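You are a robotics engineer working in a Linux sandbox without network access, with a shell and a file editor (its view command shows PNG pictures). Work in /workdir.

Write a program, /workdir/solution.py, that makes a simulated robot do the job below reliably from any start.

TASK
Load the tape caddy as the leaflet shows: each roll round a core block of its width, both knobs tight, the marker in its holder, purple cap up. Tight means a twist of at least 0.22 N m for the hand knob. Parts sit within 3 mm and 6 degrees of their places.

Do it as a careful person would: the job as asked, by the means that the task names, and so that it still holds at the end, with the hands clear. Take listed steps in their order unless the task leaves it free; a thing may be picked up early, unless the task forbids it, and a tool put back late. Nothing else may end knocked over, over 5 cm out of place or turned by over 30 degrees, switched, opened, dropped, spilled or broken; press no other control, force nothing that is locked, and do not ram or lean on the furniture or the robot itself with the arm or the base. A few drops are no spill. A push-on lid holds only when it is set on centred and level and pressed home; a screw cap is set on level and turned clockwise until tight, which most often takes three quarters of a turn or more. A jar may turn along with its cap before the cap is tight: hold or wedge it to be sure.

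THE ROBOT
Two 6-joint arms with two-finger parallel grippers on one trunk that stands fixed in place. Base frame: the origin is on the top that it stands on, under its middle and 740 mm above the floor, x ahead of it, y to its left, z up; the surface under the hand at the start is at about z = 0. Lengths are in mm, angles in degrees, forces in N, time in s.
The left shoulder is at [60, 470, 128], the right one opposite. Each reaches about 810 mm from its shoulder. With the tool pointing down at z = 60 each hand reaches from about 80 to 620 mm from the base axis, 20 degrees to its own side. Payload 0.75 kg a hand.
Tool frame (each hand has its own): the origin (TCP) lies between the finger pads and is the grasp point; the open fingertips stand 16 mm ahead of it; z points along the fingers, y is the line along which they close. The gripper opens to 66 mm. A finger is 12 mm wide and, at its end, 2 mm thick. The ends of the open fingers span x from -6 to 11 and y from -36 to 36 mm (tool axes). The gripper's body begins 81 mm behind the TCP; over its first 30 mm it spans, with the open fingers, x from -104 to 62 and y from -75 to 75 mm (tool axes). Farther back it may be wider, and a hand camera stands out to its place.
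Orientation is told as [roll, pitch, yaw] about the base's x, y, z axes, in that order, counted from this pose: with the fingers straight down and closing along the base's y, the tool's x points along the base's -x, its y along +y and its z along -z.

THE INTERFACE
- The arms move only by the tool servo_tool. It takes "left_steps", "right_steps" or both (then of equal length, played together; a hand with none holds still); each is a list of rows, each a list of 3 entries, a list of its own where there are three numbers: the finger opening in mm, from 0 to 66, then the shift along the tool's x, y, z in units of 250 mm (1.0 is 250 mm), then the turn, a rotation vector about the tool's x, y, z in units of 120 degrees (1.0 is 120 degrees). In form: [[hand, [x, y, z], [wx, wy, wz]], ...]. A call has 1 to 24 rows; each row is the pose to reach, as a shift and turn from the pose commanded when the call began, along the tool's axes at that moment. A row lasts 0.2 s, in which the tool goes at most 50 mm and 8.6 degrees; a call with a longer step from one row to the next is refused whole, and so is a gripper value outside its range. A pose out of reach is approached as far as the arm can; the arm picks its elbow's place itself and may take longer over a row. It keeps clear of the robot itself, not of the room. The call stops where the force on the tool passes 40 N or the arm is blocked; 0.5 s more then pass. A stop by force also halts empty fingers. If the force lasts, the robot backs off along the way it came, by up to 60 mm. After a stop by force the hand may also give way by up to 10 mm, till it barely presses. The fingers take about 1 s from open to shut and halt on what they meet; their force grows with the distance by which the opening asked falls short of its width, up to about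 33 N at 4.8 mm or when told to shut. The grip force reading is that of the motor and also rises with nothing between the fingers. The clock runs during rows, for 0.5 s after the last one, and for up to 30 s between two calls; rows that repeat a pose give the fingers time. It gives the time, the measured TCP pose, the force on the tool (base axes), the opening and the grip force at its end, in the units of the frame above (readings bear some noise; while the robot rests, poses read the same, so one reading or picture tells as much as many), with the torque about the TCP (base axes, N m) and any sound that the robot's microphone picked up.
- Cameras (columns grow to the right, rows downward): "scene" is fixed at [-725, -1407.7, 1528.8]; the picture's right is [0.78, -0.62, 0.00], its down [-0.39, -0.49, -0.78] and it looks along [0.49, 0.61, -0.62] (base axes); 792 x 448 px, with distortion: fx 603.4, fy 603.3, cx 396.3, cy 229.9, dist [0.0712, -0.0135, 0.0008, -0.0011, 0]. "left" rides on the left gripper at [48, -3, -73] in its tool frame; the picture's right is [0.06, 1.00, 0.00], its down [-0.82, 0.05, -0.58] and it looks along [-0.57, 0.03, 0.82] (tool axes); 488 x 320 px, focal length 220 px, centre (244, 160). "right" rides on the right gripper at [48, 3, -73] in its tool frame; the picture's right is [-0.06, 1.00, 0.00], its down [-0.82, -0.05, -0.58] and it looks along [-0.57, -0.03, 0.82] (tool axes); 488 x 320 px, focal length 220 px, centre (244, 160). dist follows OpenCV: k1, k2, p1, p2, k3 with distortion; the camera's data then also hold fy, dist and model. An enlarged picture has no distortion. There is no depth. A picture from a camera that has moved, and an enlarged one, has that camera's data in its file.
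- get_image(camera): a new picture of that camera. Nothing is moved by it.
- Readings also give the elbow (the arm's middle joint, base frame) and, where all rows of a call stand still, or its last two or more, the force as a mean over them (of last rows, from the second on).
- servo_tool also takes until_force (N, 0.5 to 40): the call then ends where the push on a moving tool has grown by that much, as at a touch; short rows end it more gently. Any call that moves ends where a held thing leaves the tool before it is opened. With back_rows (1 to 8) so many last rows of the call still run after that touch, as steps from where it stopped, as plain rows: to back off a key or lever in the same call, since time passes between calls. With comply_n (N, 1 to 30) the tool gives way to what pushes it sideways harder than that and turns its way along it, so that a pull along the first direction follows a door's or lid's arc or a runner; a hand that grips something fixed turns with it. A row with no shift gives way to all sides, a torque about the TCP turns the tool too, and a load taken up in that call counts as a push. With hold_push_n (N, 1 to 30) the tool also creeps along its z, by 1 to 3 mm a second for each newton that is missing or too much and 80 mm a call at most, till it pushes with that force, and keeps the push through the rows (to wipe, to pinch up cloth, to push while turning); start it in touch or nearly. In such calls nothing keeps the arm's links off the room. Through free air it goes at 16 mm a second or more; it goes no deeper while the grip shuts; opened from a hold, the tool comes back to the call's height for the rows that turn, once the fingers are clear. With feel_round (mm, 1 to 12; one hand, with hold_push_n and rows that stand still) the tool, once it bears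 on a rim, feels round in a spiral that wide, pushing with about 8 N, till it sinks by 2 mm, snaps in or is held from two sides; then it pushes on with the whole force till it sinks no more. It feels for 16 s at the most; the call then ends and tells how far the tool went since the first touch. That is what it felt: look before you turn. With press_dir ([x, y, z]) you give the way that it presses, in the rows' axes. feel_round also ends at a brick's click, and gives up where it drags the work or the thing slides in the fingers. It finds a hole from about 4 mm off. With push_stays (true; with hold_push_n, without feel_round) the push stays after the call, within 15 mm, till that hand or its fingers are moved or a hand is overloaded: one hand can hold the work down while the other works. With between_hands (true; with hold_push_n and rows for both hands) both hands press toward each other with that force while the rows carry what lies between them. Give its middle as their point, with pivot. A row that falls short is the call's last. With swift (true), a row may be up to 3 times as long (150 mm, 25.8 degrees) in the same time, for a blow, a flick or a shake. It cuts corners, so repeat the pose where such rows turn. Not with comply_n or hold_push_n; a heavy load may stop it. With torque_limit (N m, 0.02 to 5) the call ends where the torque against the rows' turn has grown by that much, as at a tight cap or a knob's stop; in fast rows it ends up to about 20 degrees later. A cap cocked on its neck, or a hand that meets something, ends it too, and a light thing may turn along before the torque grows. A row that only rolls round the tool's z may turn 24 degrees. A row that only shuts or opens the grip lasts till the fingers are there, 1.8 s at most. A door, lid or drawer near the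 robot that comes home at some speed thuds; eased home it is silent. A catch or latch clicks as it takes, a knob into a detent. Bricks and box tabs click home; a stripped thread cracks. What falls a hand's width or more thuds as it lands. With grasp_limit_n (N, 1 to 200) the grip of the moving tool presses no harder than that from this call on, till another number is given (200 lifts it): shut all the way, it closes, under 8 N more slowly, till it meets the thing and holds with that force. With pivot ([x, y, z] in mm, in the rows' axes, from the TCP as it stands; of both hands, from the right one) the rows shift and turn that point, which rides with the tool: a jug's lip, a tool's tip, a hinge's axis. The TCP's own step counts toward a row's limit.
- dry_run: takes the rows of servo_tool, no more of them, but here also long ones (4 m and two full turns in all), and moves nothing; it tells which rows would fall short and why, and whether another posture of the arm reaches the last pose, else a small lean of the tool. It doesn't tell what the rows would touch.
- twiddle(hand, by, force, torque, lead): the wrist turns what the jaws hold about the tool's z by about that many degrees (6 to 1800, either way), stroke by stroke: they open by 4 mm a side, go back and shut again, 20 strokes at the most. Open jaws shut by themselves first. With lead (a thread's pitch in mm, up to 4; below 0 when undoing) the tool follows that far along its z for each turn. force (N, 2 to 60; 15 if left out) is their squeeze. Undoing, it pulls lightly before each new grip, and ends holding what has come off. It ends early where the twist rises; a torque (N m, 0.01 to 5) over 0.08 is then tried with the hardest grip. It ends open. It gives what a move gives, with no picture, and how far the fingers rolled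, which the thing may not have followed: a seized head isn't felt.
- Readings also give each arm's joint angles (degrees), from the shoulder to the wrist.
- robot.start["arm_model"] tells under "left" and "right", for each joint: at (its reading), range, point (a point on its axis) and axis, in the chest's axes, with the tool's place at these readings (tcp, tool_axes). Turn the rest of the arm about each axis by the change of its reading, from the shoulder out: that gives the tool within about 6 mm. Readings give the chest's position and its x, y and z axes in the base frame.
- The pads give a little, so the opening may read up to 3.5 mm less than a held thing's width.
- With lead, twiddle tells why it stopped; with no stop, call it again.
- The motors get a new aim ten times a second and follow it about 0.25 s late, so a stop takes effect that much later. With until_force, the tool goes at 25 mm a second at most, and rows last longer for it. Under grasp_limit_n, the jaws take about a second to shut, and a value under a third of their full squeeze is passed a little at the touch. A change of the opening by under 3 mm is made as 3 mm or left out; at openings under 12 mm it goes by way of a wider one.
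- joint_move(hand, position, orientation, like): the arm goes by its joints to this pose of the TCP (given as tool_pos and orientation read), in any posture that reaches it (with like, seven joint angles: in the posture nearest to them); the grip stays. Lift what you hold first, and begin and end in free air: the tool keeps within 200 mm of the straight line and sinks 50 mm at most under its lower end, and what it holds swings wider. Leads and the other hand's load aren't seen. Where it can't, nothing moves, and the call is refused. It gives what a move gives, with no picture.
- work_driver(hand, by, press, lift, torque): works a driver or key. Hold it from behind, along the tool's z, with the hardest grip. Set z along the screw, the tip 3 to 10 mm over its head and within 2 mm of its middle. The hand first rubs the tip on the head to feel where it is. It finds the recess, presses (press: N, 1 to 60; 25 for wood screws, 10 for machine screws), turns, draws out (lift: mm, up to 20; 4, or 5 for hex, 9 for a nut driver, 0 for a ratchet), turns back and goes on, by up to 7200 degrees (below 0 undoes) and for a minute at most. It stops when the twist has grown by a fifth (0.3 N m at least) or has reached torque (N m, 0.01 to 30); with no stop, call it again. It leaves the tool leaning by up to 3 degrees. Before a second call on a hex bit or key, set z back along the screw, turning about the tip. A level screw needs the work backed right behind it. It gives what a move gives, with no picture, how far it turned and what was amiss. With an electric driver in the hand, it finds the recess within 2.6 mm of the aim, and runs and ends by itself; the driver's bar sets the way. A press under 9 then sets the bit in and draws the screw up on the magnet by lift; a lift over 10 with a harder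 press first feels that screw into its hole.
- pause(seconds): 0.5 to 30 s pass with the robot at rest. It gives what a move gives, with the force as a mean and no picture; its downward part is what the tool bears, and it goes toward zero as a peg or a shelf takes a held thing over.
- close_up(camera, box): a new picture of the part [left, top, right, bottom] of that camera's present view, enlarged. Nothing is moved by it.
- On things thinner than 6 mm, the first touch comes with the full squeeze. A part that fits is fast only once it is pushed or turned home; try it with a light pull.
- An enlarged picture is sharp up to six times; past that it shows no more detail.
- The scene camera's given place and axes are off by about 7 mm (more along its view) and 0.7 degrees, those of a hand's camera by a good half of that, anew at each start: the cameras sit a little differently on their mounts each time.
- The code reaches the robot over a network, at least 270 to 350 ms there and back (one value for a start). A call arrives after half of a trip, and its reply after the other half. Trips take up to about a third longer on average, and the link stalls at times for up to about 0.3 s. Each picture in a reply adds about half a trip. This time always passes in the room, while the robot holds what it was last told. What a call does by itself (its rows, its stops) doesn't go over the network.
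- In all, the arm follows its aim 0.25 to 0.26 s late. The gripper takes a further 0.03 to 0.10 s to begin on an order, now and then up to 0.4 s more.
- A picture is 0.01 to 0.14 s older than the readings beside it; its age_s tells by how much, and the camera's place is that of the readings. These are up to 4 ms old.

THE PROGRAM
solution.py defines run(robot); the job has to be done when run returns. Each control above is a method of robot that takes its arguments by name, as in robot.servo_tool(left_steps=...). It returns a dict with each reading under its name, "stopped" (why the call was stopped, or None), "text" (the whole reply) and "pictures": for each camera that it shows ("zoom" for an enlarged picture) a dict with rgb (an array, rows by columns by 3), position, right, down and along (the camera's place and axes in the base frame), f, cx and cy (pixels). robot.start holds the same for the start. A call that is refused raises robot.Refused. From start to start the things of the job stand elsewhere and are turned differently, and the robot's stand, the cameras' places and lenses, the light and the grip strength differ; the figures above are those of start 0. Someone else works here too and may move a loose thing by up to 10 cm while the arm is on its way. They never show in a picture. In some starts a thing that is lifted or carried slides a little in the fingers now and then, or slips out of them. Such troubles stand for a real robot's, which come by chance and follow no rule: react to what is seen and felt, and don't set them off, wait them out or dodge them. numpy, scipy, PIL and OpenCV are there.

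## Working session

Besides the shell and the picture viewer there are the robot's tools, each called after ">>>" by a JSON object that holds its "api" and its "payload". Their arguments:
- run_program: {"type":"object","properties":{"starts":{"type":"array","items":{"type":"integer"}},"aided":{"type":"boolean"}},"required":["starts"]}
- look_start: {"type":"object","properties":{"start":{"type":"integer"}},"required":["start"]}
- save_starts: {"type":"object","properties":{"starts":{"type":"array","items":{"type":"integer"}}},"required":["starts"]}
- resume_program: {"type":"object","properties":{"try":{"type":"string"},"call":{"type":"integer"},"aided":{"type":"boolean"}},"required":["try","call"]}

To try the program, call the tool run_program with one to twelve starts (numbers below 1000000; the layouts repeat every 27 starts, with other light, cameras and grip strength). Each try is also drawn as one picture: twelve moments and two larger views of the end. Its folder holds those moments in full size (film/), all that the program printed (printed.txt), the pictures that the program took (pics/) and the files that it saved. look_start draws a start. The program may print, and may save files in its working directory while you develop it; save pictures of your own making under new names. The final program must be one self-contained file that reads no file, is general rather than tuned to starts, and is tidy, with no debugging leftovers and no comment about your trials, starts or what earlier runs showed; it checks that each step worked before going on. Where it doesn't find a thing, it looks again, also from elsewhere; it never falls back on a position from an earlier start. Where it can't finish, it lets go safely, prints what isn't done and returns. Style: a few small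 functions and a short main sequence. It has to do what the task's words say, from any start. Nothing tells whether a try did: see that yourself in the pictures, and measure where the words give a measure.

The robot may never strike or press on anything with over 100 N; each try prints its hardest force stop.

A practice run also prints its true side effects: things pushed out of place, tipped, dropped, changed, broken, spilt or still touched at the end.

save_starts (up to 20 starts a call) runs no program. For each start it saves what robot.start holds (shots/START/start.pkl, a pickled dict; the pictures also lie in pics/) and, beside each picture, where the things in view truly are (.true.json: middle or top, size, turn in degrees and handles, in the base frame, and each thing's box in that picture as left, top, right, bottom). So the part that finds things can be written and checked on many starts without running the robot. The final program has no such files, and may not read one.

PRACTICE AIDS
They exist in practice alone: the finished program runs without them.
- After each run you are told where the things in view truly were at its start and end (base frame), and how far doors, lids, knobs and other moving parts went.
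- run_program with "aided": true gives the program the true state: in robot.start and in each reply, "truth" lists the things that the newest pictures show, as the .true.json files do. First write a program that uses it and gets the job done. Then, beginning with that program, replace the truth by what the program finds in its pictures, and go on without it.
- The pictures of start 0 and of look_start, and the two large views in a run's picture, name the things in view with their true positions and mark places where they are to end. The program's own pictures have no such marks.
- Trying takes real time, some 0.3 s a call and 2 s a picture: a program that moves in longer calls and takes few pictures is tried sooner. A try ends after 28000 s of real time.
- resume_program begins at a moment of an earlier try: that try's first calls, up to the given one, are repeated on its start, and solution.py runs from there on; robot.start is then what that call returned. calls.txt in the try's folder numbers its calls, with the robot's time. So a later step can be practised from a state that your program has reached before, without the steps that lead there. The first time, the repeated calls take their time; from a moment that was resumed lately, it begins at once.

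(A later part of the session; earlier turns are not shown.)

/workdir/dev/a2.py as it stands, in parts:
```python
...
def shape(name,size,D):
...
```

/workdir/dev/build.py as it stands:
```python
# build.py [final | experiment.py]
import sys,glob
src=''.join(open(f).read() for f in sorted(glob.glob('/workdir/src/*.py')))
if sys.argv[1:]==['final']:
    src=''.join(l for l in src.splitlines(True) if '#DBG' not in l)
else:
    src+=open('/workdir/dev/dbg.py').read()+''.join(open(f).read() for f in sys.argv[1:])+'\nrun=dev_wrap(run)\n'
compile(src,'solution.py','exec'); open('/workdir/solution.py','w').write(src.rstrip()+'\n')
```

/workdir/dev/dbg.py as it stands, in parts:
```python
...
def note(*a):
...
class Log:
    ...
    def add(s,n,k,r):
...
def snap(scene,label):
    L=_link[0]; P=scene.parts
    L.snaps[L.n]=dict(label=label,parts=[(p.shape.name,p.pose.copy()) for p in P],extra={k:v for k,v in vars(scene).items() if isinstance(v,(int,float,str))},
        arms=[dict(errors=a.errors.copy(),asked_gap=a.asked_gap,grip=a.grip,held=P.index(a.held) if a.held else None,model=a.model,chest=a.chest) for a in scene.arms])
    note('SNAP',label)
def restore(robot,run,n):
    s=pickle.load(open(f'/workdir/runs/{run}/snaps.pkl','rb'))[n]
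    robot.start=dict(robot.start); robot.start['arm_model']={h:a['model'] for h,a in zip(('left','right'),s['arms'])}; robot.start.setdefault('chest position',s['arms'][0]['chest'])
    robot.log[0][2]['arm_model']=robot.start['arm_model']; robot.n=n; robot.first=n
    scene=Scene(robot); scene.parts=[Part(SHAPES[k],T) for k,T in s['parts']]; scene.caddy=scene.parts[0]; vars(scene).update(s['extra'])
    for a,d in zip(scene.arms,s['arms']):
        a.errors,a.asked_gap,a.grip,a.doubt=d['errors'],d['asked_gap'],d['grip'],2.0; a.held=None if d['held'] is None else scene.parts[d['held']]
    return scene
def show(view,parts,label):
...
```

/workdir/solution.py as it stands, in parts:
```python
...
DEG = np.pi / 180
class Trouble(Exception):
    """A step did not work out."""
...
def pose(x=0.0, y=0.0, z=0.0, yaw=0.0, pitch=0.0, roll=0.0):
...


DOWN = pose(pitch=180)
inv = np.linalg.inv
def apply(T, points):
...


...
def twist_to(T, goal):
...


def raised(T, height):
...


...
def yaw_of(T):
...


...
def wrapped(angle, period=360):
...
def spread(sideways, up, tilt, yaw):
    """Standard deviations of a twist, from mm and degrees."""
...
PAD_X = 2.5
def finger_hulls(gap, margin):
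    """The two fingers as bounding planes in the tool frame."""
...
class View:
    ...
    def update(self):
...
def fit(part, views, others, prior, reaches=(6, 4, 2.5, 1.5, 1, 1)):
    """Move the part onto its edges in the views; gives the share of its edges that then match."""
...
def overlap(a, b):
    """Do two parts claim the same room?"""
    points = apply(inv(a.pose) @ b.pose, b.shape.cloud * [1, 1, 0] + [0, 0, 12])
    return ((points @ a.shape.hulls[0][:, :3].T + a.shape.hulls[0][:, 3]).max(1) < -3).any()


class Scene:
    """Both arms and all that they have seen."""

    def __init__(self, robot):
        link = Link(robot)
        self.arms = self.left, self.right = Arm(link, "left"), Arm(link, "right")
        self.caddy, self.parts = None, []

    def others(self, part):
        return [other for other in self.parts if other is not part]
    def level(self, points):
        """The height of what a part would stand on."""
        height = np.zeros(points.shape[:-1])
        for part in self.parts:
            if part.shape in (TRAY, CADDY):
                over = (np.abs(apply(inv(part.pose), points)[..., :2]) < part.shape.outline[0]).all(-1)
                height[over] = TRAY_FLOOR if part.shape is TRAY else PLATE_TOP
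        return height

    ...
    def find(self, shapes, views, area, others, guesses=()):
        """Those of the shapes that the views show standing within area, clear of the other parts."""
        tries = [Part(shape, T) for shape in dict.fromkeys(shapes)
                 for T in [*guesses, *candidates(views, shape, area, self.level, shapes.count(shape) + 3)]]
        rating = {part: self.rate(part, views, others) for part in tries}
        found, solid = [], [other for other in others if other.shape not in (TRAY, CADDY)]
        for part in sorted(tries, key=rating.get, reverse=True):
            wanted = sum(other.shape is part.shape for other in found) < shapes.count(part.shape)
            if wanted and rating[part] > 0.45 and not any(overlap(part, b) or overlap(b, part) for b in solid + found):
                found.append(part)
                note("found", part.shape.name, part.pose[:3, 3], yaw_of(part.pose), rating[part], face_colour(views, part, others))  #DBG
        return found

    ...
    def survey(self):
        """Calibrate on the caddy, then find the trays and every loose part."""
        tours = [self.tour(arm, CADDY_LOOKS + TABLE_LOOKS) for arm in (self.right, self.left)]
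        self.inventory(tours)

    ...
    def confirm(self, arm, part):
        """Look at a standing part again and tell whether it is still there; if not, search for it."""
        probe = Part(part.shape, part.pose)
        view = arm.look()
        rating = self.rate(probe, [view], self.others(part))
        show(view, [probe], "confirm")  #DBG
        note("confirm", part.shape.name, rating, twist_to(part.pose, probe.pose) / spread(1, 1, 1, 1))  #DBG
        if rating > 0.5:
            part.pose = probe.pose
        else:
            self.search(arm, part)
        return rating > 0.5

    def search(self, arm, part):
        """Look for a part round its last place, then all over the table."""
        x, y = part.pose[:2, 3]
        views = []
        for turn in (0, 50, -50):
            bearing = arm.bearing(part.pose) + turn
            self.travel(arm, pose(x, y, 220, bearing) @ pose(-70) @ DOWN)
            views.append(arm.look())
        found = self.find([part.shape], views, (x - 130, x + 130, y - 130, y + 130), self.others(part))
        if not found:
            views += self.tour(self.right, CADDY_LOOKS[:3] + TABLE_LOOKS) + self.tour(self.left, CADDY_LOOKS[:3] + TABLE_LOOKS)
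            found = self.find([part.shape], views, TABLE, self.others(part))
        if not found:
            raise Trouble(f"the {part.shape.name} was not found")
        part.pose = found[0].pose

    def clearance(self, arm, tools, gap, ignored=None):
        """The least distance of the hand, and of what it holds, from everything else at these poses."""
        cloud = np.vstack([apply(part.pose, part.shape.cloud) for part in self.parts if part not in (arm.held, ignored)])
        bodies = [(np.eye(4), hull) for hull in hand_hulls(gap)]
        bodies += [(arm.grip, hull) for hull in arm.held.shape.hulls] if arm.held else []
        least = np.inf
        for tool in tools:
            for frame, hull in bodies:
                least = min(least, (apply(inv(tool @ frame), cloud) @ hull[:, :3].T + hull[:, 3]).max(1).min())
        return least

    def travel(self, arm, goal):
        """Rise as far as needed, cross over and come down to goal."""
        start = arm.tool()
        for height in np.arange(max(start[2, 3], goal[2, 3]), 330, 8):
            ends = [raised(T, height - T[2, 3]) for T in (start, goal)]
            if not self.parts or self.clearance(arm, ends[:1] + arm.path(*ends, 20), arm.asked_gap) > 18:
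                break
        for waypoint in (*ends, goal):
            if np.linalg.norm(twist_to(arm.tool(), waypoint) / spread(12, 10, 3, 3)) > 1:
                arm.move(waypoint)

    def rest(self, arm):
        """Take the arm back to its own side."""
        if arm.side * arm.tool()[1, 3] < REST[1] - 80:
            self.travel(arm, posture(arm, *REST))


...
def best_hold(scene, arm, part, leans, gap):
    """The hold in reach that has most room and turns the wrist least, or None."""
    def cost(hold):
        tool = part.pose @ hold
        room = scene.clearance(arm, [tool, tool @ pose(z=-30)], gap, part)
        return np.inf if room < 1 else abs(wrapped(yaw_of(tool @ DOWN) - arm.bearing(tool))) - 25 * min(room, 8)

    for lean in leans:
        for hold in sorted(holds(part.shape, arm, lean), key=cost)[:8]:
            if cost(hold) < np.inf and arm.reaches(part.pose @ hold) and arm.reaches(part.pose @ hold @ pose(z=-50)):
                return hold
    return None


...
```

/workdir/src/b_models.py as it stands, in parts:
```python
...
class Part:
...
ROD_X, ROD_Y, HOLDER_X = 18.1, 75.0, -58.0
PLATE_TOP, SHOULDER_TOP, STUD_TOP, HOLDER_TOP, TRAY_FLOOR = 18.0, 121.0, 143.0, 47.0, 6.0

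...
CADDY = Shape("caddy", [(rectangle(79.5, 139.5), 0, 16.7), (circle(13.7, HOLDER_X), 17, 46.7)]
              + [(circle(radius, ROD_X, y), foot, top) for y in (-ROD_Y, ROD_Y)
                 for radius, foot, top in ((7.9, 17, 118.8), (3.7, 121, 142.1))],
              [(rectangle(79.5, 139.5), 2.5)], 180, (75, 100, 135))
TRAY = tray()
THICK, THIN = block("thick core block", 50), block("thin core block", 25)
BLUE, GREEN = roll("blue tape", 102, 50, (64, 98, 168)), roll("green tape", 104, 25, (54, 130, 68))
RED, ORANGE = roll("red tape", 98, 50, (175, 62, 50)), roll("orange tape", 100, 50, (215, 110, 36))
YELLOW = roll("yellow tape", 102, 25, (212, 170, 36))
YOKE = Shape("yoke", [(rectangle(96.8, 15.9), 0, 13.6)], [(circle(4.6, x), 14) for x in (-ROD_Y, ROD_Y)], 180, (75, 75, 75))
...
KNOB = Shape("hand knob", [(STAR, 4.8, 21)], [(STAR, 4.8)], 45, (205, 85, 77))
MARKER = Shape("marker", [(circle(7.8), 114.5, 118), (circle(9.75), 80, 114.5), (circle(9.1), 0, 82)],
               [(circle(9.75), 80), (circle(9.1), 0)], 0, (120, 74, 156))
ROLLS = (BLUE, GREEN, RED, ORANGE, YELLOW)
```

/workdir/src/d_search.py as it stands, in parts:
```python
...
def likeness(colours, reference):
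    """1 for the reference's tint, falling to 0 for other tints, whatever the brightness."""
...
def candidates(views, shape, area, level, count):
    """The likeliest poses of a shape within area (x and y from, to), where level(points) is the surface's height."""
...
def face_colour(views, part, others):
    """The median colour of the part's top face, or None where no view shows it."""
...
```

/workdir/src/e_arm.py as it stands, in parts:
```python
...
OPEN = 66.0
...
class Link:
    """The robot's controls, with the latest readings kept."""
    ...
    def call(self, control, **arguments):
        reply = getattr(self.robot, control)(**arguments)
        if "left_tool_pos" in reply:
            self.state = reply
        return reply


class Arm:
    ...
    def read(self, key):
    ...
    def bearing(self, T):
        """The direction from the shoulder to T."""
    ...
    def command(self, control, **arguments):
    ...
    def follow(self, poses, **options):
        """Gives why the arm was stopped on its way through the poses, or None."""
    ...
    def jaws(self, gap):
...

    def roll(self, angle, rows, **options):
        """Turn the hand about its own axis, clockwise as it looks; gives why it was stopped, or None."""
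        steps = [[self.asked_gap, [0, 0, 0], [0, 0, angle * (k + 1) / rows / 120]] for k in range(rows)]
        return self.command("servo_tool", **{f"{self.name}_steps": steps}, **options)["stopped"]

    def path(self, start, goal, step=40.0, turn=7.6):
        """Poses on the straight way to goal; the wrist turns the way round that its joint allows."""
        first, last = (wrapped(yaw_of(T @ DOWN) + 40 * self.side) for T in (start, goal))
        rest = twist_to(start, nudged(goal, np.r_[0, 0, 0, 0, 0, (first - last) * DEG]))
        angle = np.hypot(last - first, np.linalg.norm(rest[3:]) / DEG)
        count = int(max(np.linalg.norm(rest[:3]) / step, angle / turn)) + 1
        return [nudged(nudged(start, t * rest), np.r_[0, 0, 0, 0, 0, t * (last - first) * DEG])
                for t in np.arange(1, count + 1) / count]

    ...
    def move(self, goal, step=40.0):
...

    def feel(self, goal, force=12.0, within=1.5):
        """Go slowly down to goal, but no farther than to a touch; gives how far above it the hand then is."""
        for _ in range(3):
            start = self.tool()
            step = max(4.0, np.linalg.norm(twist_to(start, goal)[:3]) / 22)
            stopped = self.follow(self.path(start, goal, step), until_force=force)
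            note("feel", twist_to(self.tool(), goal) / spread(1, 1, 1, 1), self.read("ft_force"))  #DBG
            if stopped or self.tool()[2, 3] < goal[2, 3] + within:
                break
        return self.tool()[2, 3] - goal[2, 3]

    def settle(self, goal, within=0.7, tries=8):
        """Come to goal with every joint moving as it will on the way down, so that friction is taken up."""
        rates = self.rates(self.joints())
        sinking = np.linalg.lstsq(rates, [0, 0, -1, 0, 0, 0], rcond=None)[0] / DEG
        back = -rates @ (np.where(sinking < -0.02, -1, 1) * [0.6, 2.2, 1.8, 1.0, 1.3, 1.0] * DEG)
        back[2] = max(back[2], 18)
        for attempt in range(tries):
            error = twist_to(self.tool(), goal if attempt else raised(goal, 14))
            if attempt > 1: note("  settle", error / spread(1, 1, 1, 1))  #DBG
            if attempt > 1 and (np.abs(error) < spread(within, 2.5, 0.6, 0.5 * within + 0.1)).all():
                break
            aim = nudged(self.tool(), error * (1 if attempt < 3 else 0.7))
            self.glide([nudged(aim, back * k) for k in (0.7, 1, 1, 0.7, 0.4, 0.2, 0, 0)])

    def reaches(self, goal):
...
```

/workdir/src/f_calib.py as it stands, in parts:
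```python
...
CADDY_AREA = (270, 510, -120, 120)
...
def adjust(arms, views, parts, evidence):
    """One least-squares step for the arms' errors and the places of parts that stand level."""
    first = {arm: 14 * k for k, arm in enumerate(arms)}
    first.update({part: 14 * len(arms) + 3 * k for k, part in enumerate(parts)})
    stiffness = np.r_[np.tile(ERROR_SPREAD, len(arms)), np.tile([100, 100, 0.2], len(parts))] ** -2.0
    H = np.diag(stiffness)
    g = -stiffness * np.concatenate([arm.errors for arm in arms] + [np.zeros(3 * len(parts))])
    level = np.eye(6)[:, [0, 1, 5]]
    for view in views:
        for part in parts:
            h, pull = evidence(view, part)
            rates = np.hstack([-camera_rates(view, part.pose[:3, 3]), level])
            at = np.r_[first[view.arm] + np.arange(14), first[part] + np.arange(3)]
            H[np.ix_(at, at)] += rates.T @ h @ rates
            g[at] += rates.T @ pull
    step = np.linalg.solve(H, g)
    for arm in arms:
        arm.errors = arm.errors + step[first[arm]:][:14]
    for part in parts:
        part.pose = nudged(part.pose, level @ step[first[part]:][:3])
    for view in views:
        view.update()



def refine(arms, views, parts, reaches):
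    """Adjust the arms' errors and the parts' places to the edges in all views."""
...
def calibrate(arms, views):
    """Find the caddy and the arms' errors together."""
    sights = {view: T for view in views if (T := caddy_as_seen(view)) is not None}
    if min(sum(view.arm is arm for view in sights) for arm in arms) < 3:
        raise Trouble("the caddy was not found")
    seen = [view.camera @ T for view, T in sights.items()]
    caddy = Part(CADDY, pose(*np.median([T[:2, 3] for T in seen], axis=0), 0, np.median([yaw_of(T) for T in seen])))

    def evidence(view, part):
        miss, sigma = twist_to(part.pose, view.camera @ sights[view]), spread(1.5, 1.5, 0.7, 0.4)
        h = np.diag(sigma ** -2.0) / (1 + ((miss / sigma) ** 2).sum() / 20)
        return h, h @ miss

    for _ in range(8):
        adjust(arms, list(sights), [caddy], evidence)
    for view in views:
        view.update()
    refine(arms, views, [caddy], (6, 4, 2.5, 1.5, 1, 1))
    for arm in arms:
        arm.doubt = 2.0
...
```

View /workdir/tmp/m.png

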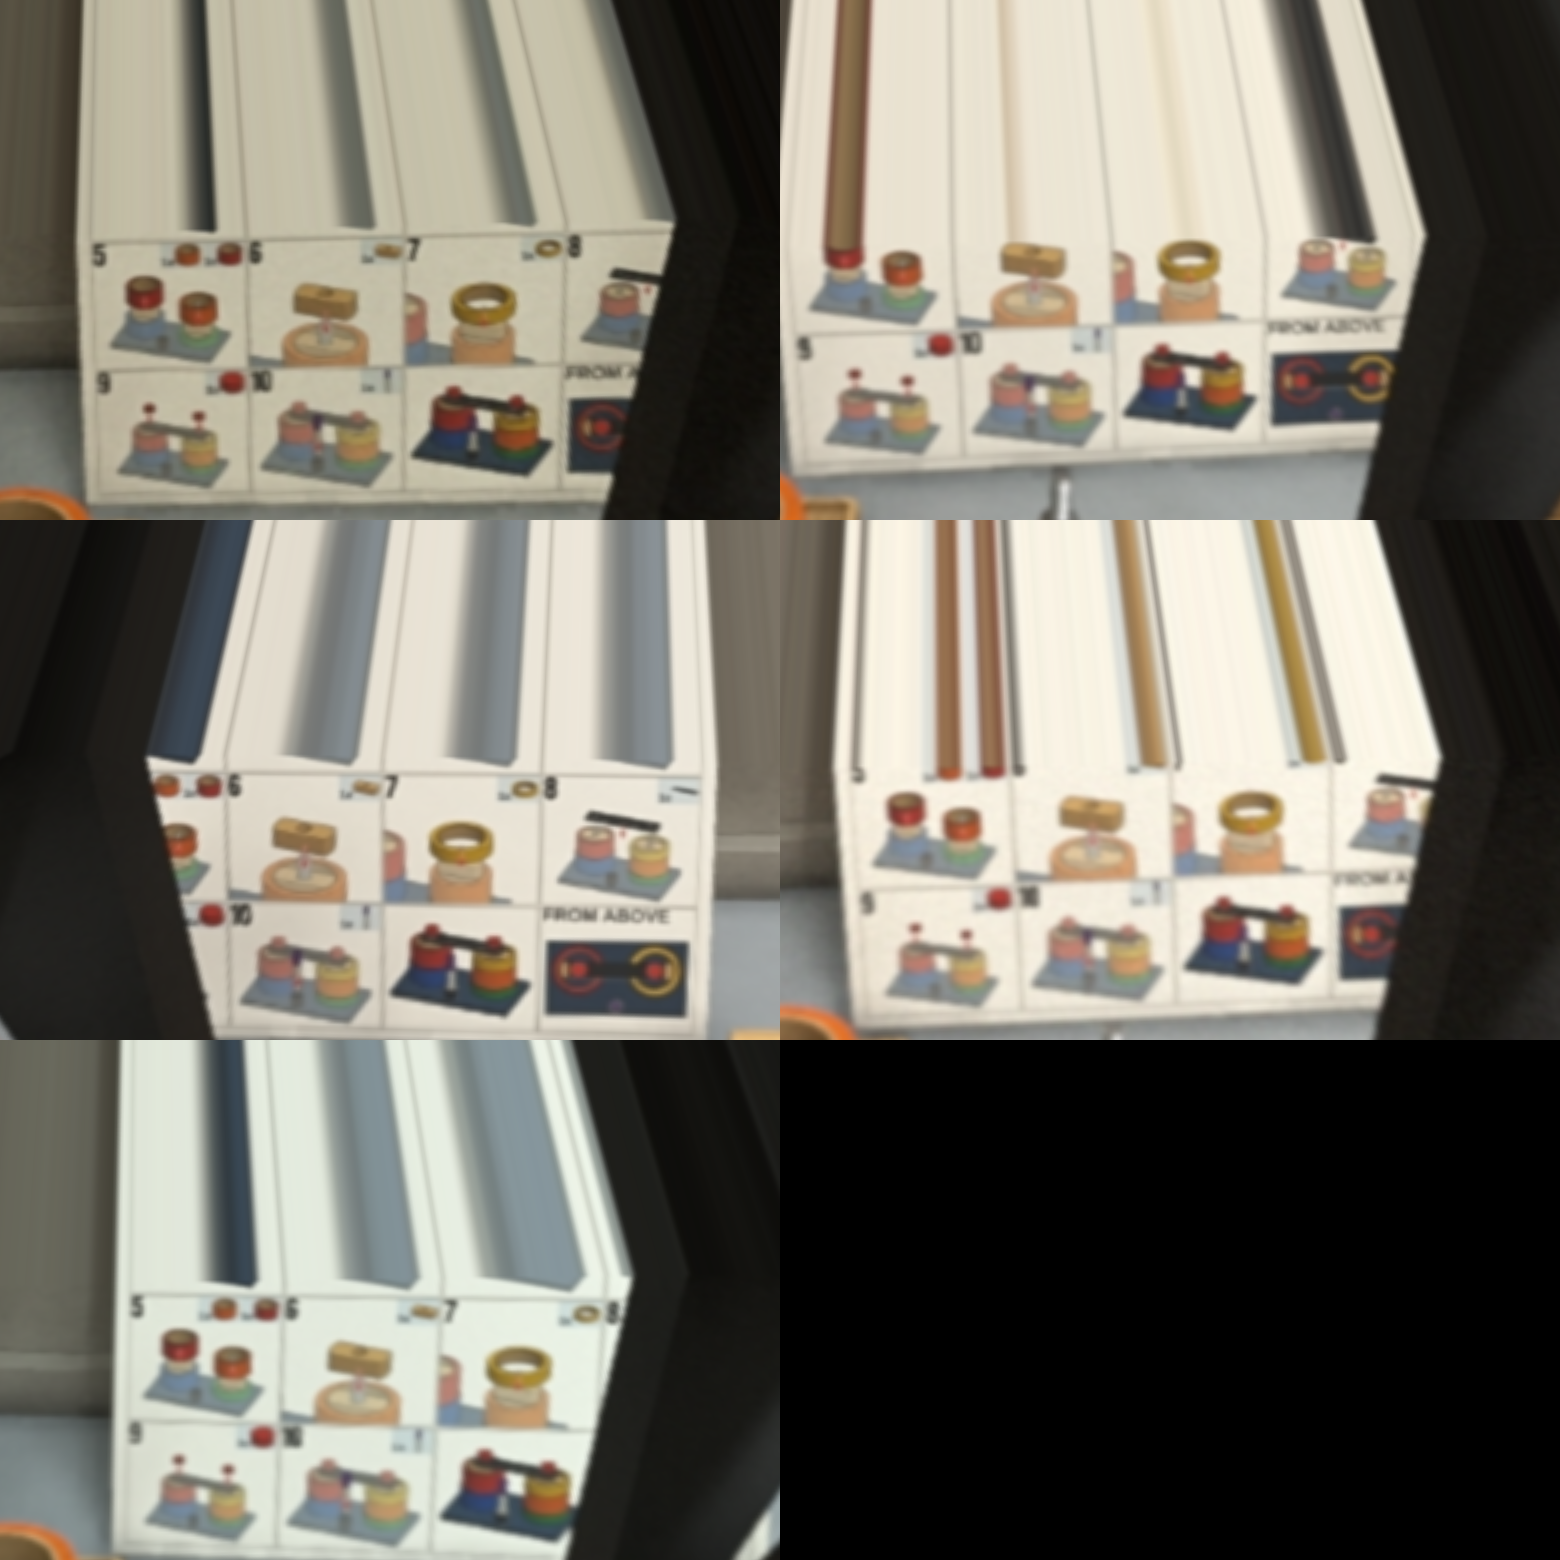

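```bash
cd /workdir && mkdir -p bak && cp -r src bak/src_v1 && python3 - <<'E'
p='src/e_arm.py'; s=open(p).read()
s=s.replace('''        reply = getattr(self.robot, control)(**arguments)
''','''        try:
            reply = getattr(self.robot, control)(**arguments)
        except self.robot.Refused as refusal:
            raise Trouble(f"{control} was refused: {refusal}") from refusal
''')
old=s[s.index('    def feel('):s.index('    def settle')]
new='''    def rise(self, height):
        self.move(raised(self.tool(), height), step=15)

    def feel(self, goal, within=1.5):
        """Go slowly down to goal, but not on past a second touch; gives how far above it the hand then is."""
        touches = 0
        for _ in range(4):
            start = self.tool()
            step = max(4.0, np.linalg.norm(twist_to(start, goal)[:3]) / 22)
            touches += bool(self.follow(self.path(start, goal, step), until_force=11 + 4 * touches))
            short = self.tool()[2, 3] - goal[2, 3]
            note("feel", twist_to(self.tool(), goal) / spread(1, 1, 1, 1), self.read("ft_force"))  #DBG
            if touches == 2 or short < within + 3 * touches:
                break
        return short

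'''
s=s.replace(old,new)
open(p,'w').write(s)

p='src/f_calib.py'; s=open(p).read()
s=s.replace('''    """Find the caddy and the arms' errors together."""''','''    """Find the caddy and the arms' errors together; None if too few views show it."""''')
s=s.replace('''        raise Trouble("the caddy was not found")
''','''        return None
''').replace('''        view.update()



def refine''','''        view.update()


def refine''')
open(p,'w').write(s.rstrip()+'\n')
p='src/b_models.py'; s=open(p).read()
s=s.replace('''PLATE_TOP, SHOULDER_TOP, STUD_TOP, HOLDER_TOP, TRAY_FLOOR = 18.0, 121.0, 143.0, 47.0, 6.0''','''TRAY_FLOOR, PLATE_TOP, HOLDER_TOP, SHOULDER_TOP, YOKE_TOP, STUD_TOP = 6.0, 18.0, 47.0, 121.0, 135.0, 143.0''')
open(p,'w').write(s)
E
cat > src/g_scene.py <<'E'


# ---------------------------------------------------------------- the scene

# Poses to look from: x, distance to the arm's own side, z, yaw toward the middle, pitch.
CADDY_LOOKS = np.array([(250, 90, 250, 0, 0), (330, 150, 240, 70, 0), (390, 100, 210, 90, 0), (390, 70, 200, 125, 0),
                        (380, 160, 220, 90, -20), (350, 50, 200, 45, 0), (270, 10, 190, -10, 0), (240, 40, 210, 20, 15)])
TABLE_LOOKS = np.array([(200, 130, 250, -10, 0), (190, 290, 280, 0, 0), (320, 290, 280, 0, 0), (430, 330, 230, 0, 0),
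                        (340, 310, 260, -85, 0), (310, 400, 260, 100, 0), (330, 300, 260, 165, 0)])
ELSEWHERE = (-25, 25, 10, 15, 0)
REST = (280, 350, 260, 45, 0)
TABLE = (60, 620, -580, 580)
LOOSE = [THICK] * 3 + [THIN] * 2 + list(ROLLS) + [YOKE, KNOB, KNOB, MARKER]
HAND = (((-15, -75, -111), (15, 75, -81)), ((25, -22, -111), (62, 22, -62)),
        ((-104, -22, -135), (-60, 22, -95)), ((-35, -35, -230), (35, 35, -111)))


def posture(arm, x, y, z, yaw, pitch):
    return pose(x, arm.side * y, z, -arm.side * yaw, pitch) @ DOWN


def hand_hulls(gap):
    boxes = [np.vstack([np.c_[-np.eye(3), low], np.c_[np.eye(3), np.negative(high)]]) for low, high in HAND]
    return finger_hulls(gap, 0) + boxes


def overlap(a, b):
    """Do two parts claim the same room?"""
    points = apply(inv(a.pose) @ b.pose, b.shape.cloud * [1, 1, 0] + [0, 0, 12])
    return ((points @ a.shape.hulls[0][:, :3].T + a.shape.hulls[0][:, 3]).max(1) < -3).any()


class Scene:
    """Both arms and all that they have seen."""

    def __init__(self, robot):
        link = Link(robot)
        self.arms = self.left, self.right = Arm(link, "left"), Arm(link, "right")
        self.caddy, self.parts, self.loaded = None, [], []

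    def partner(self, arm):
        return self.left if arm is self.right else self.right

    def others(self, part):
        return [other for other in self.parts if other is not part]

    def level(self, points):
        """The height of what a part would stand on."""
        height = np.zeros(points.shape[:-1])
        for part in self.parts:
            if part.shape in (TRAY, CADDY):
                over = (np.abs(apply(inv(part.pose), points)[..., :2]) < part.shape.outline[0]).all(-1)
                height[over] = TRAY_FLOOR if part.shape is TRAY else PLATE_TOP
        return height

    def clearance(self, arm, tools, gap, ignored=None):
        """The least distance of the hand, and of what it holds, from everything else at these poses."""
        cloud = np.vstack([apply(part.pose, part.shape.cloud) for part in self.parts if part not in (arm.held, ignored)])
        bodies = [(np.eye(4), hull) for hull in hand_hulls(gap)]
        bodies += [(arm.grip, hull) for hull in arm.held.shape.hulls] if arm.held else []
        return min((apply(inv(tool @ frame), cloud) @ hull[:, :3].T + hull[:, 3]).max(1).min()
                   for tool in tools for frame, hull in bodies)

    def travel(self, arm, goal):
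        """Rise as far as needed, cross over and come down to goal."""
        start = arm.tool()
        lowest = max(start[2, 3], goal[2, 3])
        for height in np.arange(lowest, max(lowest + 1, 330), 8):
            ends = [raised(T, height - T[2, 3]) for T in (start, goal)]
            if not self.parts or self.clearance(arm, ends[:1] + arm.path(*ends, 20), arm.asked_gap) > 18:
                break
        for waypoint in (*ends, goal):
            if np.linalg.norm(twist_to(arm.tool(), waypoint) / spread(12, 10, 3, 3)) > 1:
                arm.move(waypoint)

    def rest(self, arm):
        """Take the arm back to its own side."""
        if arm.side * arm.tool()[1, 3] < REST[1] - 80:
            self.travel(arm, posture(arm, *REST))

    def tour(self, arm, looks):
        self.rest(self.partner(arm))
        self.travel(arm, posture(arm, *looks[0]))
        views = [arm.look()]
        for look in looks[1:]:
            arm.move(posture(arm, *look))
            views.append(arm.look())
        return views

    def look_again(self, looks):
        """New pictures by both arms, from other poses than at first."""
        return self.tour(self.right, looks + ELSEWHERE) + self.tour(self.left, looks + ELSEWHERE)

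    def look_at(self, arm, T, turn):
        """A picture of the place T from above, with the hand turned by so much from the arm's bearing."""
        self.rest(self.partner(arm))
        self.travel(arm, pose(*T[:2, 3], 220, arm.bearing(T) + turn) @ pose(-60) @ DOWN)
        return arm.look()

    def find(self, shapes, views, area, others, guesses=()):
        """Those of the shapes that the views show standing within area, clear of the other parts."""
        tries = [Part(shape, T) for shape in dict.fromkeys(shapes)
                 for T in [*guesses, *candidates(views, shape, area, self.level, shapes.count(shape) + 3)]]
        ratings = {part: rating(part, views, others) for part in tries}
        found, solid = [], [other for other in others if other.shape not in (TRAY, CADDY)]
        for part in sorted(tries, key=ratings.get, reverse=True):
            wanted = sum(other.shape is part.shape for other in found) < shapes.count(part.shape)
            if wanted and ratings[part] > 0.45 and not any(overlap(part, b) or overlap(b, part) for b in solid + found):
                found.append(part)
                note("found", part.shape.name, part.pose[:3, 3], yaw_of(part.pose), ratings[part], face_colour(views, part, others))  #DBG
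        return found

    def missing(self):
        shapes = [part.shape for part in self.parts]
        return [shape for shape in dict.fromkeys(LOOSE) for _ in range(LOOSE.count(shape) - shapes.count(shape))]

    def survey(self):
        """Calibrate on the caddy, then find the trays and every loose part."""
        tours = {arm: self.tour(arm, np.vstack([CADDY_LOOKS, TABLE_LOOKS])) for arm in (self.right, self.left)}
        near = [view for tour in tours.values() for view in tour[:len(CADDY_LOOKS)]]
        self.caddy = calibrate(self.arms, near) or calibrate(self.arms, near + self.look_again(CADDY_LOOKS))
        if not self.caddy:
            raise Trouble("the caddy was not found")
        self.parts, views = [self.caddy], tours[self.right] + tours[self.left]
        for view in views:
            view.update()
        for arm, tour in tours.items():
            area = (230, 530, 300 * arm.side - 120, 300 * arm.side + 120)
            self.parts.append(Part(TRAY, candidates(tour, TRAY, area, lambda grid: 0, 1)[0]))
            rating(self.parts[-1], tour, self.parts)
        self.parts += self.find(LOOSE, views, TABLE, self.parts)
        refine(self.arms, views, [part for part in self.parts if part.shape not in (TRAY, MARKER)], (3, 2, 1.5, 1))
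        for arm in self.arms: note(arm.name, arm.errors[:8] / DEG, arm.errors[8:11], arm.errors[11:] / DEG)  #DBG
        note("caddy", self.caddy.pose[:3, 3], yaw_of(self.caddy.pose))  #DBG
        if self.missing():
            self.parts += self.find(self.missing(), self.look_again(TABLE_LOOKS), TABLE, self.parts)
        if self.missing():
            raise Trouble("not found: " + ", ".join(shape.name for shape in self.missing()))

    def search(self, arm, part):
        """Look for a part round its last place, then all over the table."""
        (x, y), shapes = part.pose[:2, 3], [part.shape]
        others = [other for other in self.others(part) if other not in self.loaded or other.shape is part.shape]
        guesses = [part.pose @ pose(yaw=yaw) for yaw in range(0, part.shape.period or 1, 15)]
        views = [self.look_at(arm, part.pose, turn) for turn in (0, 50, -50)]
        found = (self.find(shapes, views, (x - 130, x + 130, y - 130, y + 130), others, guesses)
                 or self.find(shapes, self.look_again(np.vstack([CADDY_LOOKS[:3], TABLE_LOOKS])), TABLE, others))
        if not found:
            raise Trouble(f"the {part.shape.name} was not found standing anywhere")
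        part.pose = found[0].pose

    def confirm(self, arm, part, needed):
        """Look at a standing part again and tell whether it is still there; if not, search for it."""
        probe, view = Part(part.shape, part.pose), arm.look()
        there = (value := rating(probe, [view], self.others(part))) > needed
        show(view, [probe], "confirm")  #DBG
        note("confirm", part.shape.name, value, twist_to(part.pose, probe.pose) / spread(1, 1, 1, 1))  #DBG
        if there:
            part.pose = probe.pose
        else:
            self.search(arm, part)
        return there

    def move_caddy(self, where):
        motion = where @ inv(self.caddy.pose)
        for part in [self.caddy] + self.loaded:
            part.pose = motion @ part.pose

    def caddy_in(self, view):
        """The caddy's pose as this view shows it, or None if it isn't there."""
        probe = Part(CADDY, self.caddy.pose)
        match = fit(probe, [view], self.others(self.caddy), spread(2, 0.1, 0.02, 1))
        note("caddy_in", match, twist_to(self.caddy.pose, probe.pose) / spread(1, 1, 1, 1))  #DBG
        if match < 0.5:
            show(view, [probe], "caddy")  #DBG
            return None
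        if np.linalg.norm(twist_to(self.caddy.pose, probe.pose) / spread(2, 2, 1, 1)) > 1:
            self.move_caddy(probe.pose)
        return probe.pose

    def search_caddy(self, arm):
        """Find the caddy anew with an empty hand."""
        views = self.tour(arm, CADDY_LOOKS[:4] + ELSEWHERE)
        tries = [Part(CADDY, T) for T in [self.caddy.pose, *candidates(views, CADDY, CADDY_AREA, lambda grid: 0, 3)]]
        matches = [fit(probe, views, [], spread(8, 0.1, 0.02, 5), (10, 6, 4, 2.5, 1.5, 1)) for probe in tries]
        note("search_caddy", np.array(matches))  #DBG
        self.move_caddy(tries[np.argmax(matches)].pose)
E
cat >> src/d_search.py <<'E'


def rating(part, views, others):
    """Fit a standing part to the views and tell how well its edges and its colour agree with them."""
    match = fit(part, views, others, spread(6, 0.3, 0.05, 10), (7, 4, 2.5, 1.5, 1))
    colour = face_colour(views, part, others)
    return 0.0 if colour is None else match * likeness(colour, part.shape.colour) ** 0.25


def best_fit(part, views, others, prior, starts):
    """Fit the part from the first start, or from another one that matches clearly better."""
    tries = [Part(part.shape, T) for T in starts]
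    matches = [fit(probe, views, others, prior) for probe in tries]
    best = np.argmax(matches) if max(matches) > matches[0] + 0.04 else 0
    part.pose = tries[best].pose
    return matches[best]
E
cat > src/h_handle.py <<'E'


# ---------------------------------------------------------------- handling

# How each kind of part is held: width between the fingers, depth of the fingertips, lean of the hand.
GRASPS = {THICK: (34, 20, 20), THIN: (34, 15, 20), YOKE: (32, 10, 15), KNOB: (32, 14, 0), MARKER: (19, 24, 15),
          **{shape: (shape.radius - 38, 17, 26 if shape is GREEN else 0) for shape in ROLLS}}
SPOTS = ((205, 0), (195, 50), (195, -50), (175, 0), (190, 100), (190, -100))


def holds(shape, arm, lean):
    """Poses of the tool in a part's frame; a roll is taken by its wall."""
    width, bite, _ = GRASPS[shape]
    along = {YOKE: -38, KNOB: 0}.get(shape, PAD_X)
    aside = -arm.side * (shape.radius - width / 2) if shape in ROLLS else 0
    pads = pose(along, aside, shape.top - bite / 2, pitch=-lean) @ DOWN @ pose(z=bite / 2 - 16)
    return [pose(yaw=yaw) @ pads for yaw in np.arange(22.5 if shape is KNOB else 0, 360, shape.period or 15)]


def best_hold(scene, arm, part, leans, gap):
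    """The hold in reach that has most room and turns the wrist least, or None."""
    def cost(hold):
        tool = part.pose @ hold
        room = scene.clearance(arm, [tool, tool @ pose(z=-30)], gap, part)
        return np.inf if room < 1 else abs(wrapped(yaw_of(tool @ DOWN) - arm.bearing(tool))) - 25 * min(room, 8)

    for lean in leans:
        for hold in sorted(holds(part.shape, arm, lean), key=cost)[:8]:
            if cost(hold) < np.inf and arm.reaches(part.pose @ hold) and arm.reaches(part.pose @ hold @ pose(z=-50)):
                return hold
    return None


def gripping(arm, part):
    return abs(arm.gap() + 1 - GRASPS[part.shape][0]) < 5


def regard(scene, arm):
    """Measure how the part lies in the hand; gives the picture."""
    view, part = arm.look(), arm.held
    slips = [pose()] + [pose(*(way * axis)) for way in (-3, 3) for axis in np.eye(3)] + [pose(pitch=-7), pose(pitch=7)]
    for _ in range(4):
        starts = [view.tool @ slip @ inv(view.tool) @ part.pose for slip in slips]
        match = best_fit(part, [view], scene.others(part), spread(4, 4, 4, 4), starts)
        if match > 0.78:
            break
    note("regard", part.shape.name, match, twist_to(arm.grip, inv(view.tool) @ part.pose) / spread(1, 1, 1, 1), arm.gap())  #DBG
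    show(view, [part], "regard")  #DBG
    if match < 0.62 or not gripping(arm, part):
        raise Trouble(f"the {part.shape.name} does not lie in the hand as it should")
    arm.grip = inv(view.tool) @ part.pose
    return view


def approach(scene, arm, part, leans):
    """Bring the open hand over the part, watching that it stays put; gives the tool's pose on it, or None."""
    gap = GRASPS[part.shape][0] + 20
    for needed in (0.55, 0.45, 0.4, 0.4):
        hold = best_hold(scene, arm, part, leans, gap)
        if hold is None:
            return None
        note("pick", arm.name, part.shape.name, (part.pose @ hold)[:3, 3], yaw_of(part.pose @ hold @ DOWN))  #DBG
        scene.rest(scene.partner(arm))
        arm.asked_gap = OPEN
        scene.travel(arm, part.pose @ hold @ pose(z=-85))
        if scene.confirm(arm, part, needed):
            arm.asked_gap = gap
            arm.move(part.pose @ hold @ pose(z=-36), step=20)
            if scene.confirm(arm, part, needed):
                return part.pose @ hold
    raise Trouble(f"the {part.shape.name} could not be made out")


def pick(scene, arm, part, leans):
    """Take the part up; False if this arm has no hold on it."""
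    tool = approach(scene, arm, part, leans)
    if tool is None:
        return False
    if arm.feel(tool @ pose(z=-9), within=4) > 9 or arm.feel(tool) > 6:
        raise Trouble(f"the fingers met something on their way to the {part.shape.name}")
    arm.jaws(0)
    note("gap", arm.gap(), arm.read("grip_force"))  #DBG
    if not gripping(arm, part):
        raise Trouble(f"the fingers missed the {part.shape.name}")
    arm.held, arm.grip = part, inv(arm.tool()) @ part.pose
    arm.rise(105 if part.shape is MARKER else 45)
    regard(scene, arm)
    return True


def tool_for(arm, place, heading):
    """The tool's pose that brings the held part to place, with the hand turned about to heading."""
    turn, period = wrapped(heading - yaw_of(place @ inv(arm.grip) @ DOWN)), arm.held.shape.period
    return place @ pose(yaw=turn - wrapped(turn, period) if period else turn) @ inv(arm.grip)


def release(arm, by):
    arm.held = None
    arm.jaws(arm.gap() + by)
    arm.move(raised(arm.tool(), 30), step=10)


def set_down(scene, arm):
    """Put the held part on a free spot of the table that both arms reach."""
    part = arm.held
    scene.rest(scene.partner(arm))
    goals = [tool_for(arm, pose(x, y, 0, 90), -90 * arm.side) for x, y in SPOTS]
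    for goal in sorted(goals, key=lambda goal: -min(scene.clearance(arm, [goal], OPEN), 25)):
        scene.travel(arm, raised(goal, 60))
        arm.move(raised(goal, 25), step=15)
        if arm.feel(raised(goal, -3), within=4.5) < 12:
            part.pose = pose(*part.pose[:2, 3], 0, yaw_of(part.pose))
            return release(arm, 16)
    raise Trouble(f"there is no free spot for the {part.shape.name}")


def fetch(scene, arm, part):
    """Get the part into this arm's hand, by way of the table if the arm can't take it as it stands."""
    for _ in range(3):
        for giver in scene.arms:
            if giver.held and giver is not arm:
                set_down(scene, giver)
        if arm.held or arm.side * part.pose[1, 3] > -110 and pick(scene, arm, part, [GRASPS[part.shape][2]]):
            return
        nearer = scene.left if part.pose[1, 3] > 0 else scene.right
        giver = next((hand for hand in (nearer, scene.partner(nearer)) if pick(scene, hand, part, [0, 20, -20, 35])), None)
        if giver is None:
            break
        set_down(scene, giver)
    raise Trouble(f"the {part.shape.name} is out of reach")


def line_up(scene, arm, spot, heading, entry):
    """Bring the held part to rest at the height entry over its spot on the caddy; gives the tool's pose on that spot."""
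    hover = entry + 22 if arm.held.shape is MARKER else max(entry + 22, STUD_TOP + 20 - spot[2, 3])
    scene.rest(scene.partner(arm))
    scene.travel(arm, raised(tool_for(arm, scene.caddy.pose @ spot, heading), hover))
    caddy = scene.caddy_in(regard(scene, arm))
    if caddy is None:
        scene.search_caddy(scene.partner(arm))
        raise Trouble("the caddy was not where it had been")
    if hover > entry + 30:
        arm.move(raised(tool_for(arm, caddy @ spot, heading), entry + 20), step=25)
        regard(scene, arm)
    goal = tool_for(arm, caddy @ spot, heading)
    snap(scene, "before settle")  #DBG
    arm.settle(raised(goal, entry))
    snap(scene, "settled")  #DBG
    return goal


def seated(scene, arm, part, spot):
    """Look at a part that has been let go, if need be from several sides, and tell whether it sits on its spot."""
    views = [arm.look()]
    for turn in (0, 50, None):
        caddy = scene.caddy_in(views[-1])
        place = (scene.caddy.pose if caddy is None else caddy) @ spot
        part.pose = place
        match = fit(part, views, scene.parts, spread(2, 5, 2, 5))
        miss = twist_to(place, part.pose)
        show(views[-1], [part, scene.caddy], "placed")  #DBG
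        note("placed", part.shape.name, match, miss / spread(1, 1, 1, 1))  #DBG
        if match > 0.6 and (np.abs(miss) < spread(4, 4.5, 4, 5)).all():
            return True
        if turn is not None:
            views.append(scene.look_at(arm, place, turn))
    return False


def insert(scene, arm, part, spot):
    """Lower a part onto its rod or studs, round its block or into its holder."""
    fetch(scene, arm, part)
    if part.shape is MARKER:
        heading, mouth = arm.bearing(scene.caddy.pose @ spot), HOLDER_TOP
    else:
        heading = yaw_of(scene.caddy.pose) - 90 * arm.side
        mouth = spot[2, 3] + part.shape.top if part.shape in ROLLS else STUD_TOP
    goal = line_up(scene, arm, spot, heading, mouth + 7 - spot[2, 3])
    palm_room = goal[2, 3] + 81 / -goal[2, 2] - STUD_TOP
    early = max(-3, 4 - palm_room) if part.shape in (THICK, THIN) else -3
    if arm.feel(raised(goal, early), within=4.5) > 14:
        arm.look()  #DBG
        raise Trouble(f"the {part.shape.name} did not go down")
    snap(scene, "lowered")  #DBG
    release(arm, 11)
    arm.move(raised(arm.tool(), max(STUD_TOP + 40 - arm.tool()[2, 3], 20)), step=25)
    if not seated(scene, arm, part, spot):
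        raise Trouble(f"the {part.shape.name} does not sit in its place")


# ---------------------------------------------------------------- the knobs

TWIST = 0.3


def start_thread(scene, arm, knob, spot):
    """Set the held knob on its stud and give it a first turn under a light push."""
    heading = arm.bearing(scene.caddy.pose @ spot) + 155
    spot = pose(*spot[:2, 3], STUD_TOP, heading + 22.5 - yaw_of(scene.caddy.pose))
    arm.move(raised(line_up(scene, arm, spot, heading, 6), -8), step=3)
    height, track = knob.pose[2, 3], []
    for _ in range(3):
        arm.roll(105, 10, torque_limit=TWIST)
        track.append(knob.pose[:3, 3])
    wander = np.linalg.norm((track - np.mean(track, axis=0))[:, :2], axis=1).max()
    note("thread", height - knob.pose[2, 3], wander, np.ravel(track - (scene.caddy.pose @ spot)[:3, 3]))  #DBG
    if height - knob.pose[2, 3] < 0.35 or wander > 1.4:
        arm.roll(-wrapped(heading + 8 - yaw_of(arm.tool() @ DOWN) - 170) - 170, 16)
        raise Trouble("the knob's thread did not take")


def regrip(scene, arm, knob):
    """Let go of the knob, wind the wrist back by whole lobes, look at the knob and take it again."""
    arm.held = None
    arm.jaws(58)
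    back = 45 * round((135 - wrapped(yaw_of(arm.tool() @ DOWN) - arm.bearing(knob.pose))) / 45)
    arm.roll(-back, abs(back) // 22 + 1)
    heading, view = yaw_of(arm.tool() @ DOWN), arm.look()
    starts = [pose(*knob.pose[:3, 3], heading + yaw) for yaw in (22.5, 7.5, 37.5)]
    match = best_fit(knob, [view], [], spread(1.5, 3, 0.1, 8), starts)
    show(view, [knob], "knob")  #DBG
    note("knob", match, knob.pose[:3, 3], (inv(view.tool) @ knob.pose)[:3, 3])  #DBG
    if match < 0.6:
        raise Trouble("the knob is not on its stud")
    hold = pose(*knob.pose[:2, 3], knob.pose[2, 3] + 23, heading + wrapped(yaw_of(knob.pose) + 22.5 - heading, 45)) @ DOWN
    if (np.abs(twist_to(arm.tool(), hold)) > spread(2.5, 4, 3, 10)).any():
        arm.settle(hold, within=1.3)
    arm.jaws(0)


def fasten(scene, arm, knob, spot):
    """Screw a knob down until it stands on the yoke and twice withstands the twist."""
    if arm.held or np.linalg.norm((inv(scene.caddy.pose @ spot) @ knob.pose)[:3, 3] / [5, 5, 12]) > 1:
        fetch(scene, arm, knob)
        start_thread(scene, arm, knob, spot)
    else:
        heading = arm.bearing(knob.pose) + 135
        arm.asked_gap = OPEN
        scene.travel(arm, pose(*knob.pose[:2, 3], knob.pose[2, 3] + 55, heading) @ DOWN)
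    for _ in range(14):
        regrip(scene, arm, knob)
        snap(scene, "regripped")  #DBG
        tight = arm.roll(225, 24, torque_limit=TWIST) and arm.roll(24, 12, torque_limit=TWIST)
        if tight and knob.pose[2, 3] < YOKE_TOP + 3.5:
            note("tight", knob.pose[2, 3], [t["centre"] for t in arm.link.robot.log[-1][2].get("truth", []) if "knob" in t["name"]])  #DBG
            release(arm, 24)
            return arm.rise(15)
    raise Trouble("the knob did not get tight")
E
cat > src/i_job.py <<'E'


# ---------------------------------------------------------------- the job

LEFT_ROD, RIGHT_ROD = (ROD_X, ROD_Y), (ROD_X, -ROD_Y)
# The leaflet's steps: the part, its place on the caddy and its height over the plate.
LEAFLET = ((THICK, LEFT_ROD, 0), (THIN, RIGHT_ROD, 0), (BLUE, LEFT_ROD, 0), (GREEN, RIGHT_ROD, 0),
           (THICK, LEFT_ROD, 50), (THICK, RIGHT_ROD, 25), (RED, LEFT_ROD, 50), (ORANGE, RIGHT_ROD, 25),
           (THIN, RIGHT_ROD, 75), (YELLOW, RIGHT_ROD, 75), (YOKE, (ROD_X, 0), SHOULDER_TOP - PLATE_TOP),
           (KNOB, LEFT_ROD, YOKE_TOP - PLATE_TOP), (KNOB, RIGHT_ROD, YOKE_TOP - PLATE_TOP), (MARKER, (HOLDER_X, 0), 0))
# Where the aim is put at each attempt, from the measured place.
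AIMS = ((0, 0), (0, 0), (1.3, 0), (-1.3, 0), (0, 1.3), (0, -1.3))


def recover(scene, part):
    """Get the hand clear after a mishap, and find the part again unless it is still well held."""
    arm = min(scene.arms, key=lambda arm: (not arm.held, np.linalg.norm(twist_to(arm.tool(), part.pose)[:3])))
    if arm.held and gripping(arm, part):
        arm.rise(30)
        try:
            return regard(scene, arm)
        except Trouble:
            set_down(scene, arm)
    else:
        release(arm, 12)
    scene.search(arm, part)


def load(scene, shape, point, height):
    """Carry out one step of the leaflet, trying again where something goes wrong."""
    arm = scene.left if point[1] > 0 else scene.right
    loose = [part for part in scene.parts if part.shape is shape and part not in scene.loaded]
    part = min(loose, key=lambda part: arm.side * part.pose[0, 3])
    for aim in AIMS:
        try:
            (fasten if shape is KNOB else insert)(scene, arm, part, pose(*np.add(point, aim), PLATE_TOP + height, 90))
            return scene.loaded.append(part)
        except Trouble as trouble:
            print(f"Trying again: {trouble}")
            note("TROUBLE", trouble)  #DBG
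            snap(scene, "trouble")  #DBG
            recover(scene, part)
    raise Trouble(f"the {shape.name} could not be put in its place")


def withdraw(scene):
    """Put down what is still held and take both hands clear."""
    for arm in sorted(scene.arms, key=lambda arm: not arm.held):
        try:
            if arm.held:
                set_down(scene, arm)
            scene.rest(arm)
        except Trouble as trouble:
            print(f"The {arm.name} hand is not clear: {trouble}")


def run(robot):
    scene = Scene(robot)
    try:
        scene.survey()
        for step in LEAFLET:
            snap(scene, f"step {len(scene.loaded)}")  #DBG
            load(scene, *step)
        print("The caddy is loaded.")
    except Trouble as trouble:
        left = ", ".join(shape.name for shape, _, _ in LEAFLET[len(scene.loaded):])
        print(f"Not finished: {trouble}. Not in place: {left}.")
        note("GAVE UP", trouble)  #DBG
    withdraw(scene)
E
python3 - <<'E'
p='/workdir/dev/dbg.py'; s=open(p).read()
s=s.replace("extra={k:v","loaded=[P.index(p) for p in scene.loaded],extra={k:v")
s=s.replace("vars(scene).update(s['extra'])","scene.loaded=[scene.parts[i] for i in s['loaded']] if 'loaded' in s else [p for p in scene.parts[3:] if np.linalg.norm(p.pose[:2,3]-scene.caddy.pose[:2,3])<100]")
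s+='''def go_on(scene):
    try:
        for step in LEAFLET[len(scene.loaded):]:
            snap(scene,f"step {len(scene.loaded)}"); load(scene,*step)
    except Trouble as t: note('GAVE UP',t); print(t)
    withdraw(scene)
'''
open(p,'w').write(s)
E
cat > dev/e11.py <<'E'
def run(robot):
    go_on(restore(robot,'011_start0',464))
E
python3 dev/build.py dev/e11.py; python3 -m pyflakes solution.py 2>&1 | head
```

```text
python3.13: No module named pyflakes
```

```bash
cd /workdir && python3 - <<'E'
p='src/h_handle.py'; s=open(p).read()
s=s.replace('''    for needed in (0.55, 0.45, 0.4, 0.4):
        hold''','''    for needed in (0.55, 0.45, 0.4, 0.4):
        scene.rest(scene.partner(arm))
        hold''').replace('''        scene.rest(scene.partner(arm))
        arm.asked_gap = OPEN
''','''        arm.asked_gap = OPEN
''')
s=s.replace('''scene.caddy.pose @ spot) + 155''','''scene.caddy.pose @ spot) + 145''').replace('arm.roll(105, 10, torque_limit=TWIST)','arm.roll(101, 10, torque_limit=TWIST)')
s=s.replace('''        arm.roll(-wrapped(heading + 8 - yaw_of(arm.tool() @ DOWN) - 170) - 170, 16)
''','''        arm.roll(-((heading + 22 - yaw_of(arm.tool() @ DOWN)) % 360), 16)
''')
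s=s.replace('''            release(arm, 24)
            return arm.rise(15)
''','''            release(arm, 24)
            return
''').replace('''            return release(arm, 16)
''','''            release(arm, 16)
            return
''')
open(p,'w').write(s)
p='src/e_arm.py'; s=open(p).read()
old=s[s.index('    def roll('):s.index('    def path(')]
new='''    def roll(self, angle, rows, **options):
        """Turn the hand about its own axis, clockwise as it looks; True if the torque limit ended the turn."""
        steps = [[self.asked_gap, [0, 0, 0], [0, 0, angle * (k + 1) / rows / 120]] for k in range(rows)]
        return "torque" in (self.command("servo_tool", **{f"{self.name}_steps": steps}, **options)["stopped"] or "")

'''
s=s.replace(old,new); open(p,'w').write(s)
p='src/i_job.py'; s=open(p).read()
s=s.replace('''            return scene.loaded.append(part)
''','''            scene.loaded.append(part)
            return
''').replace('''            return regard(scene, arm)
''','''            regard(scene, arm)
            return
''')
open(p,'w').write(s)
E
python3 dev/build.py dev/e11.py
```

```text
(no output)
```

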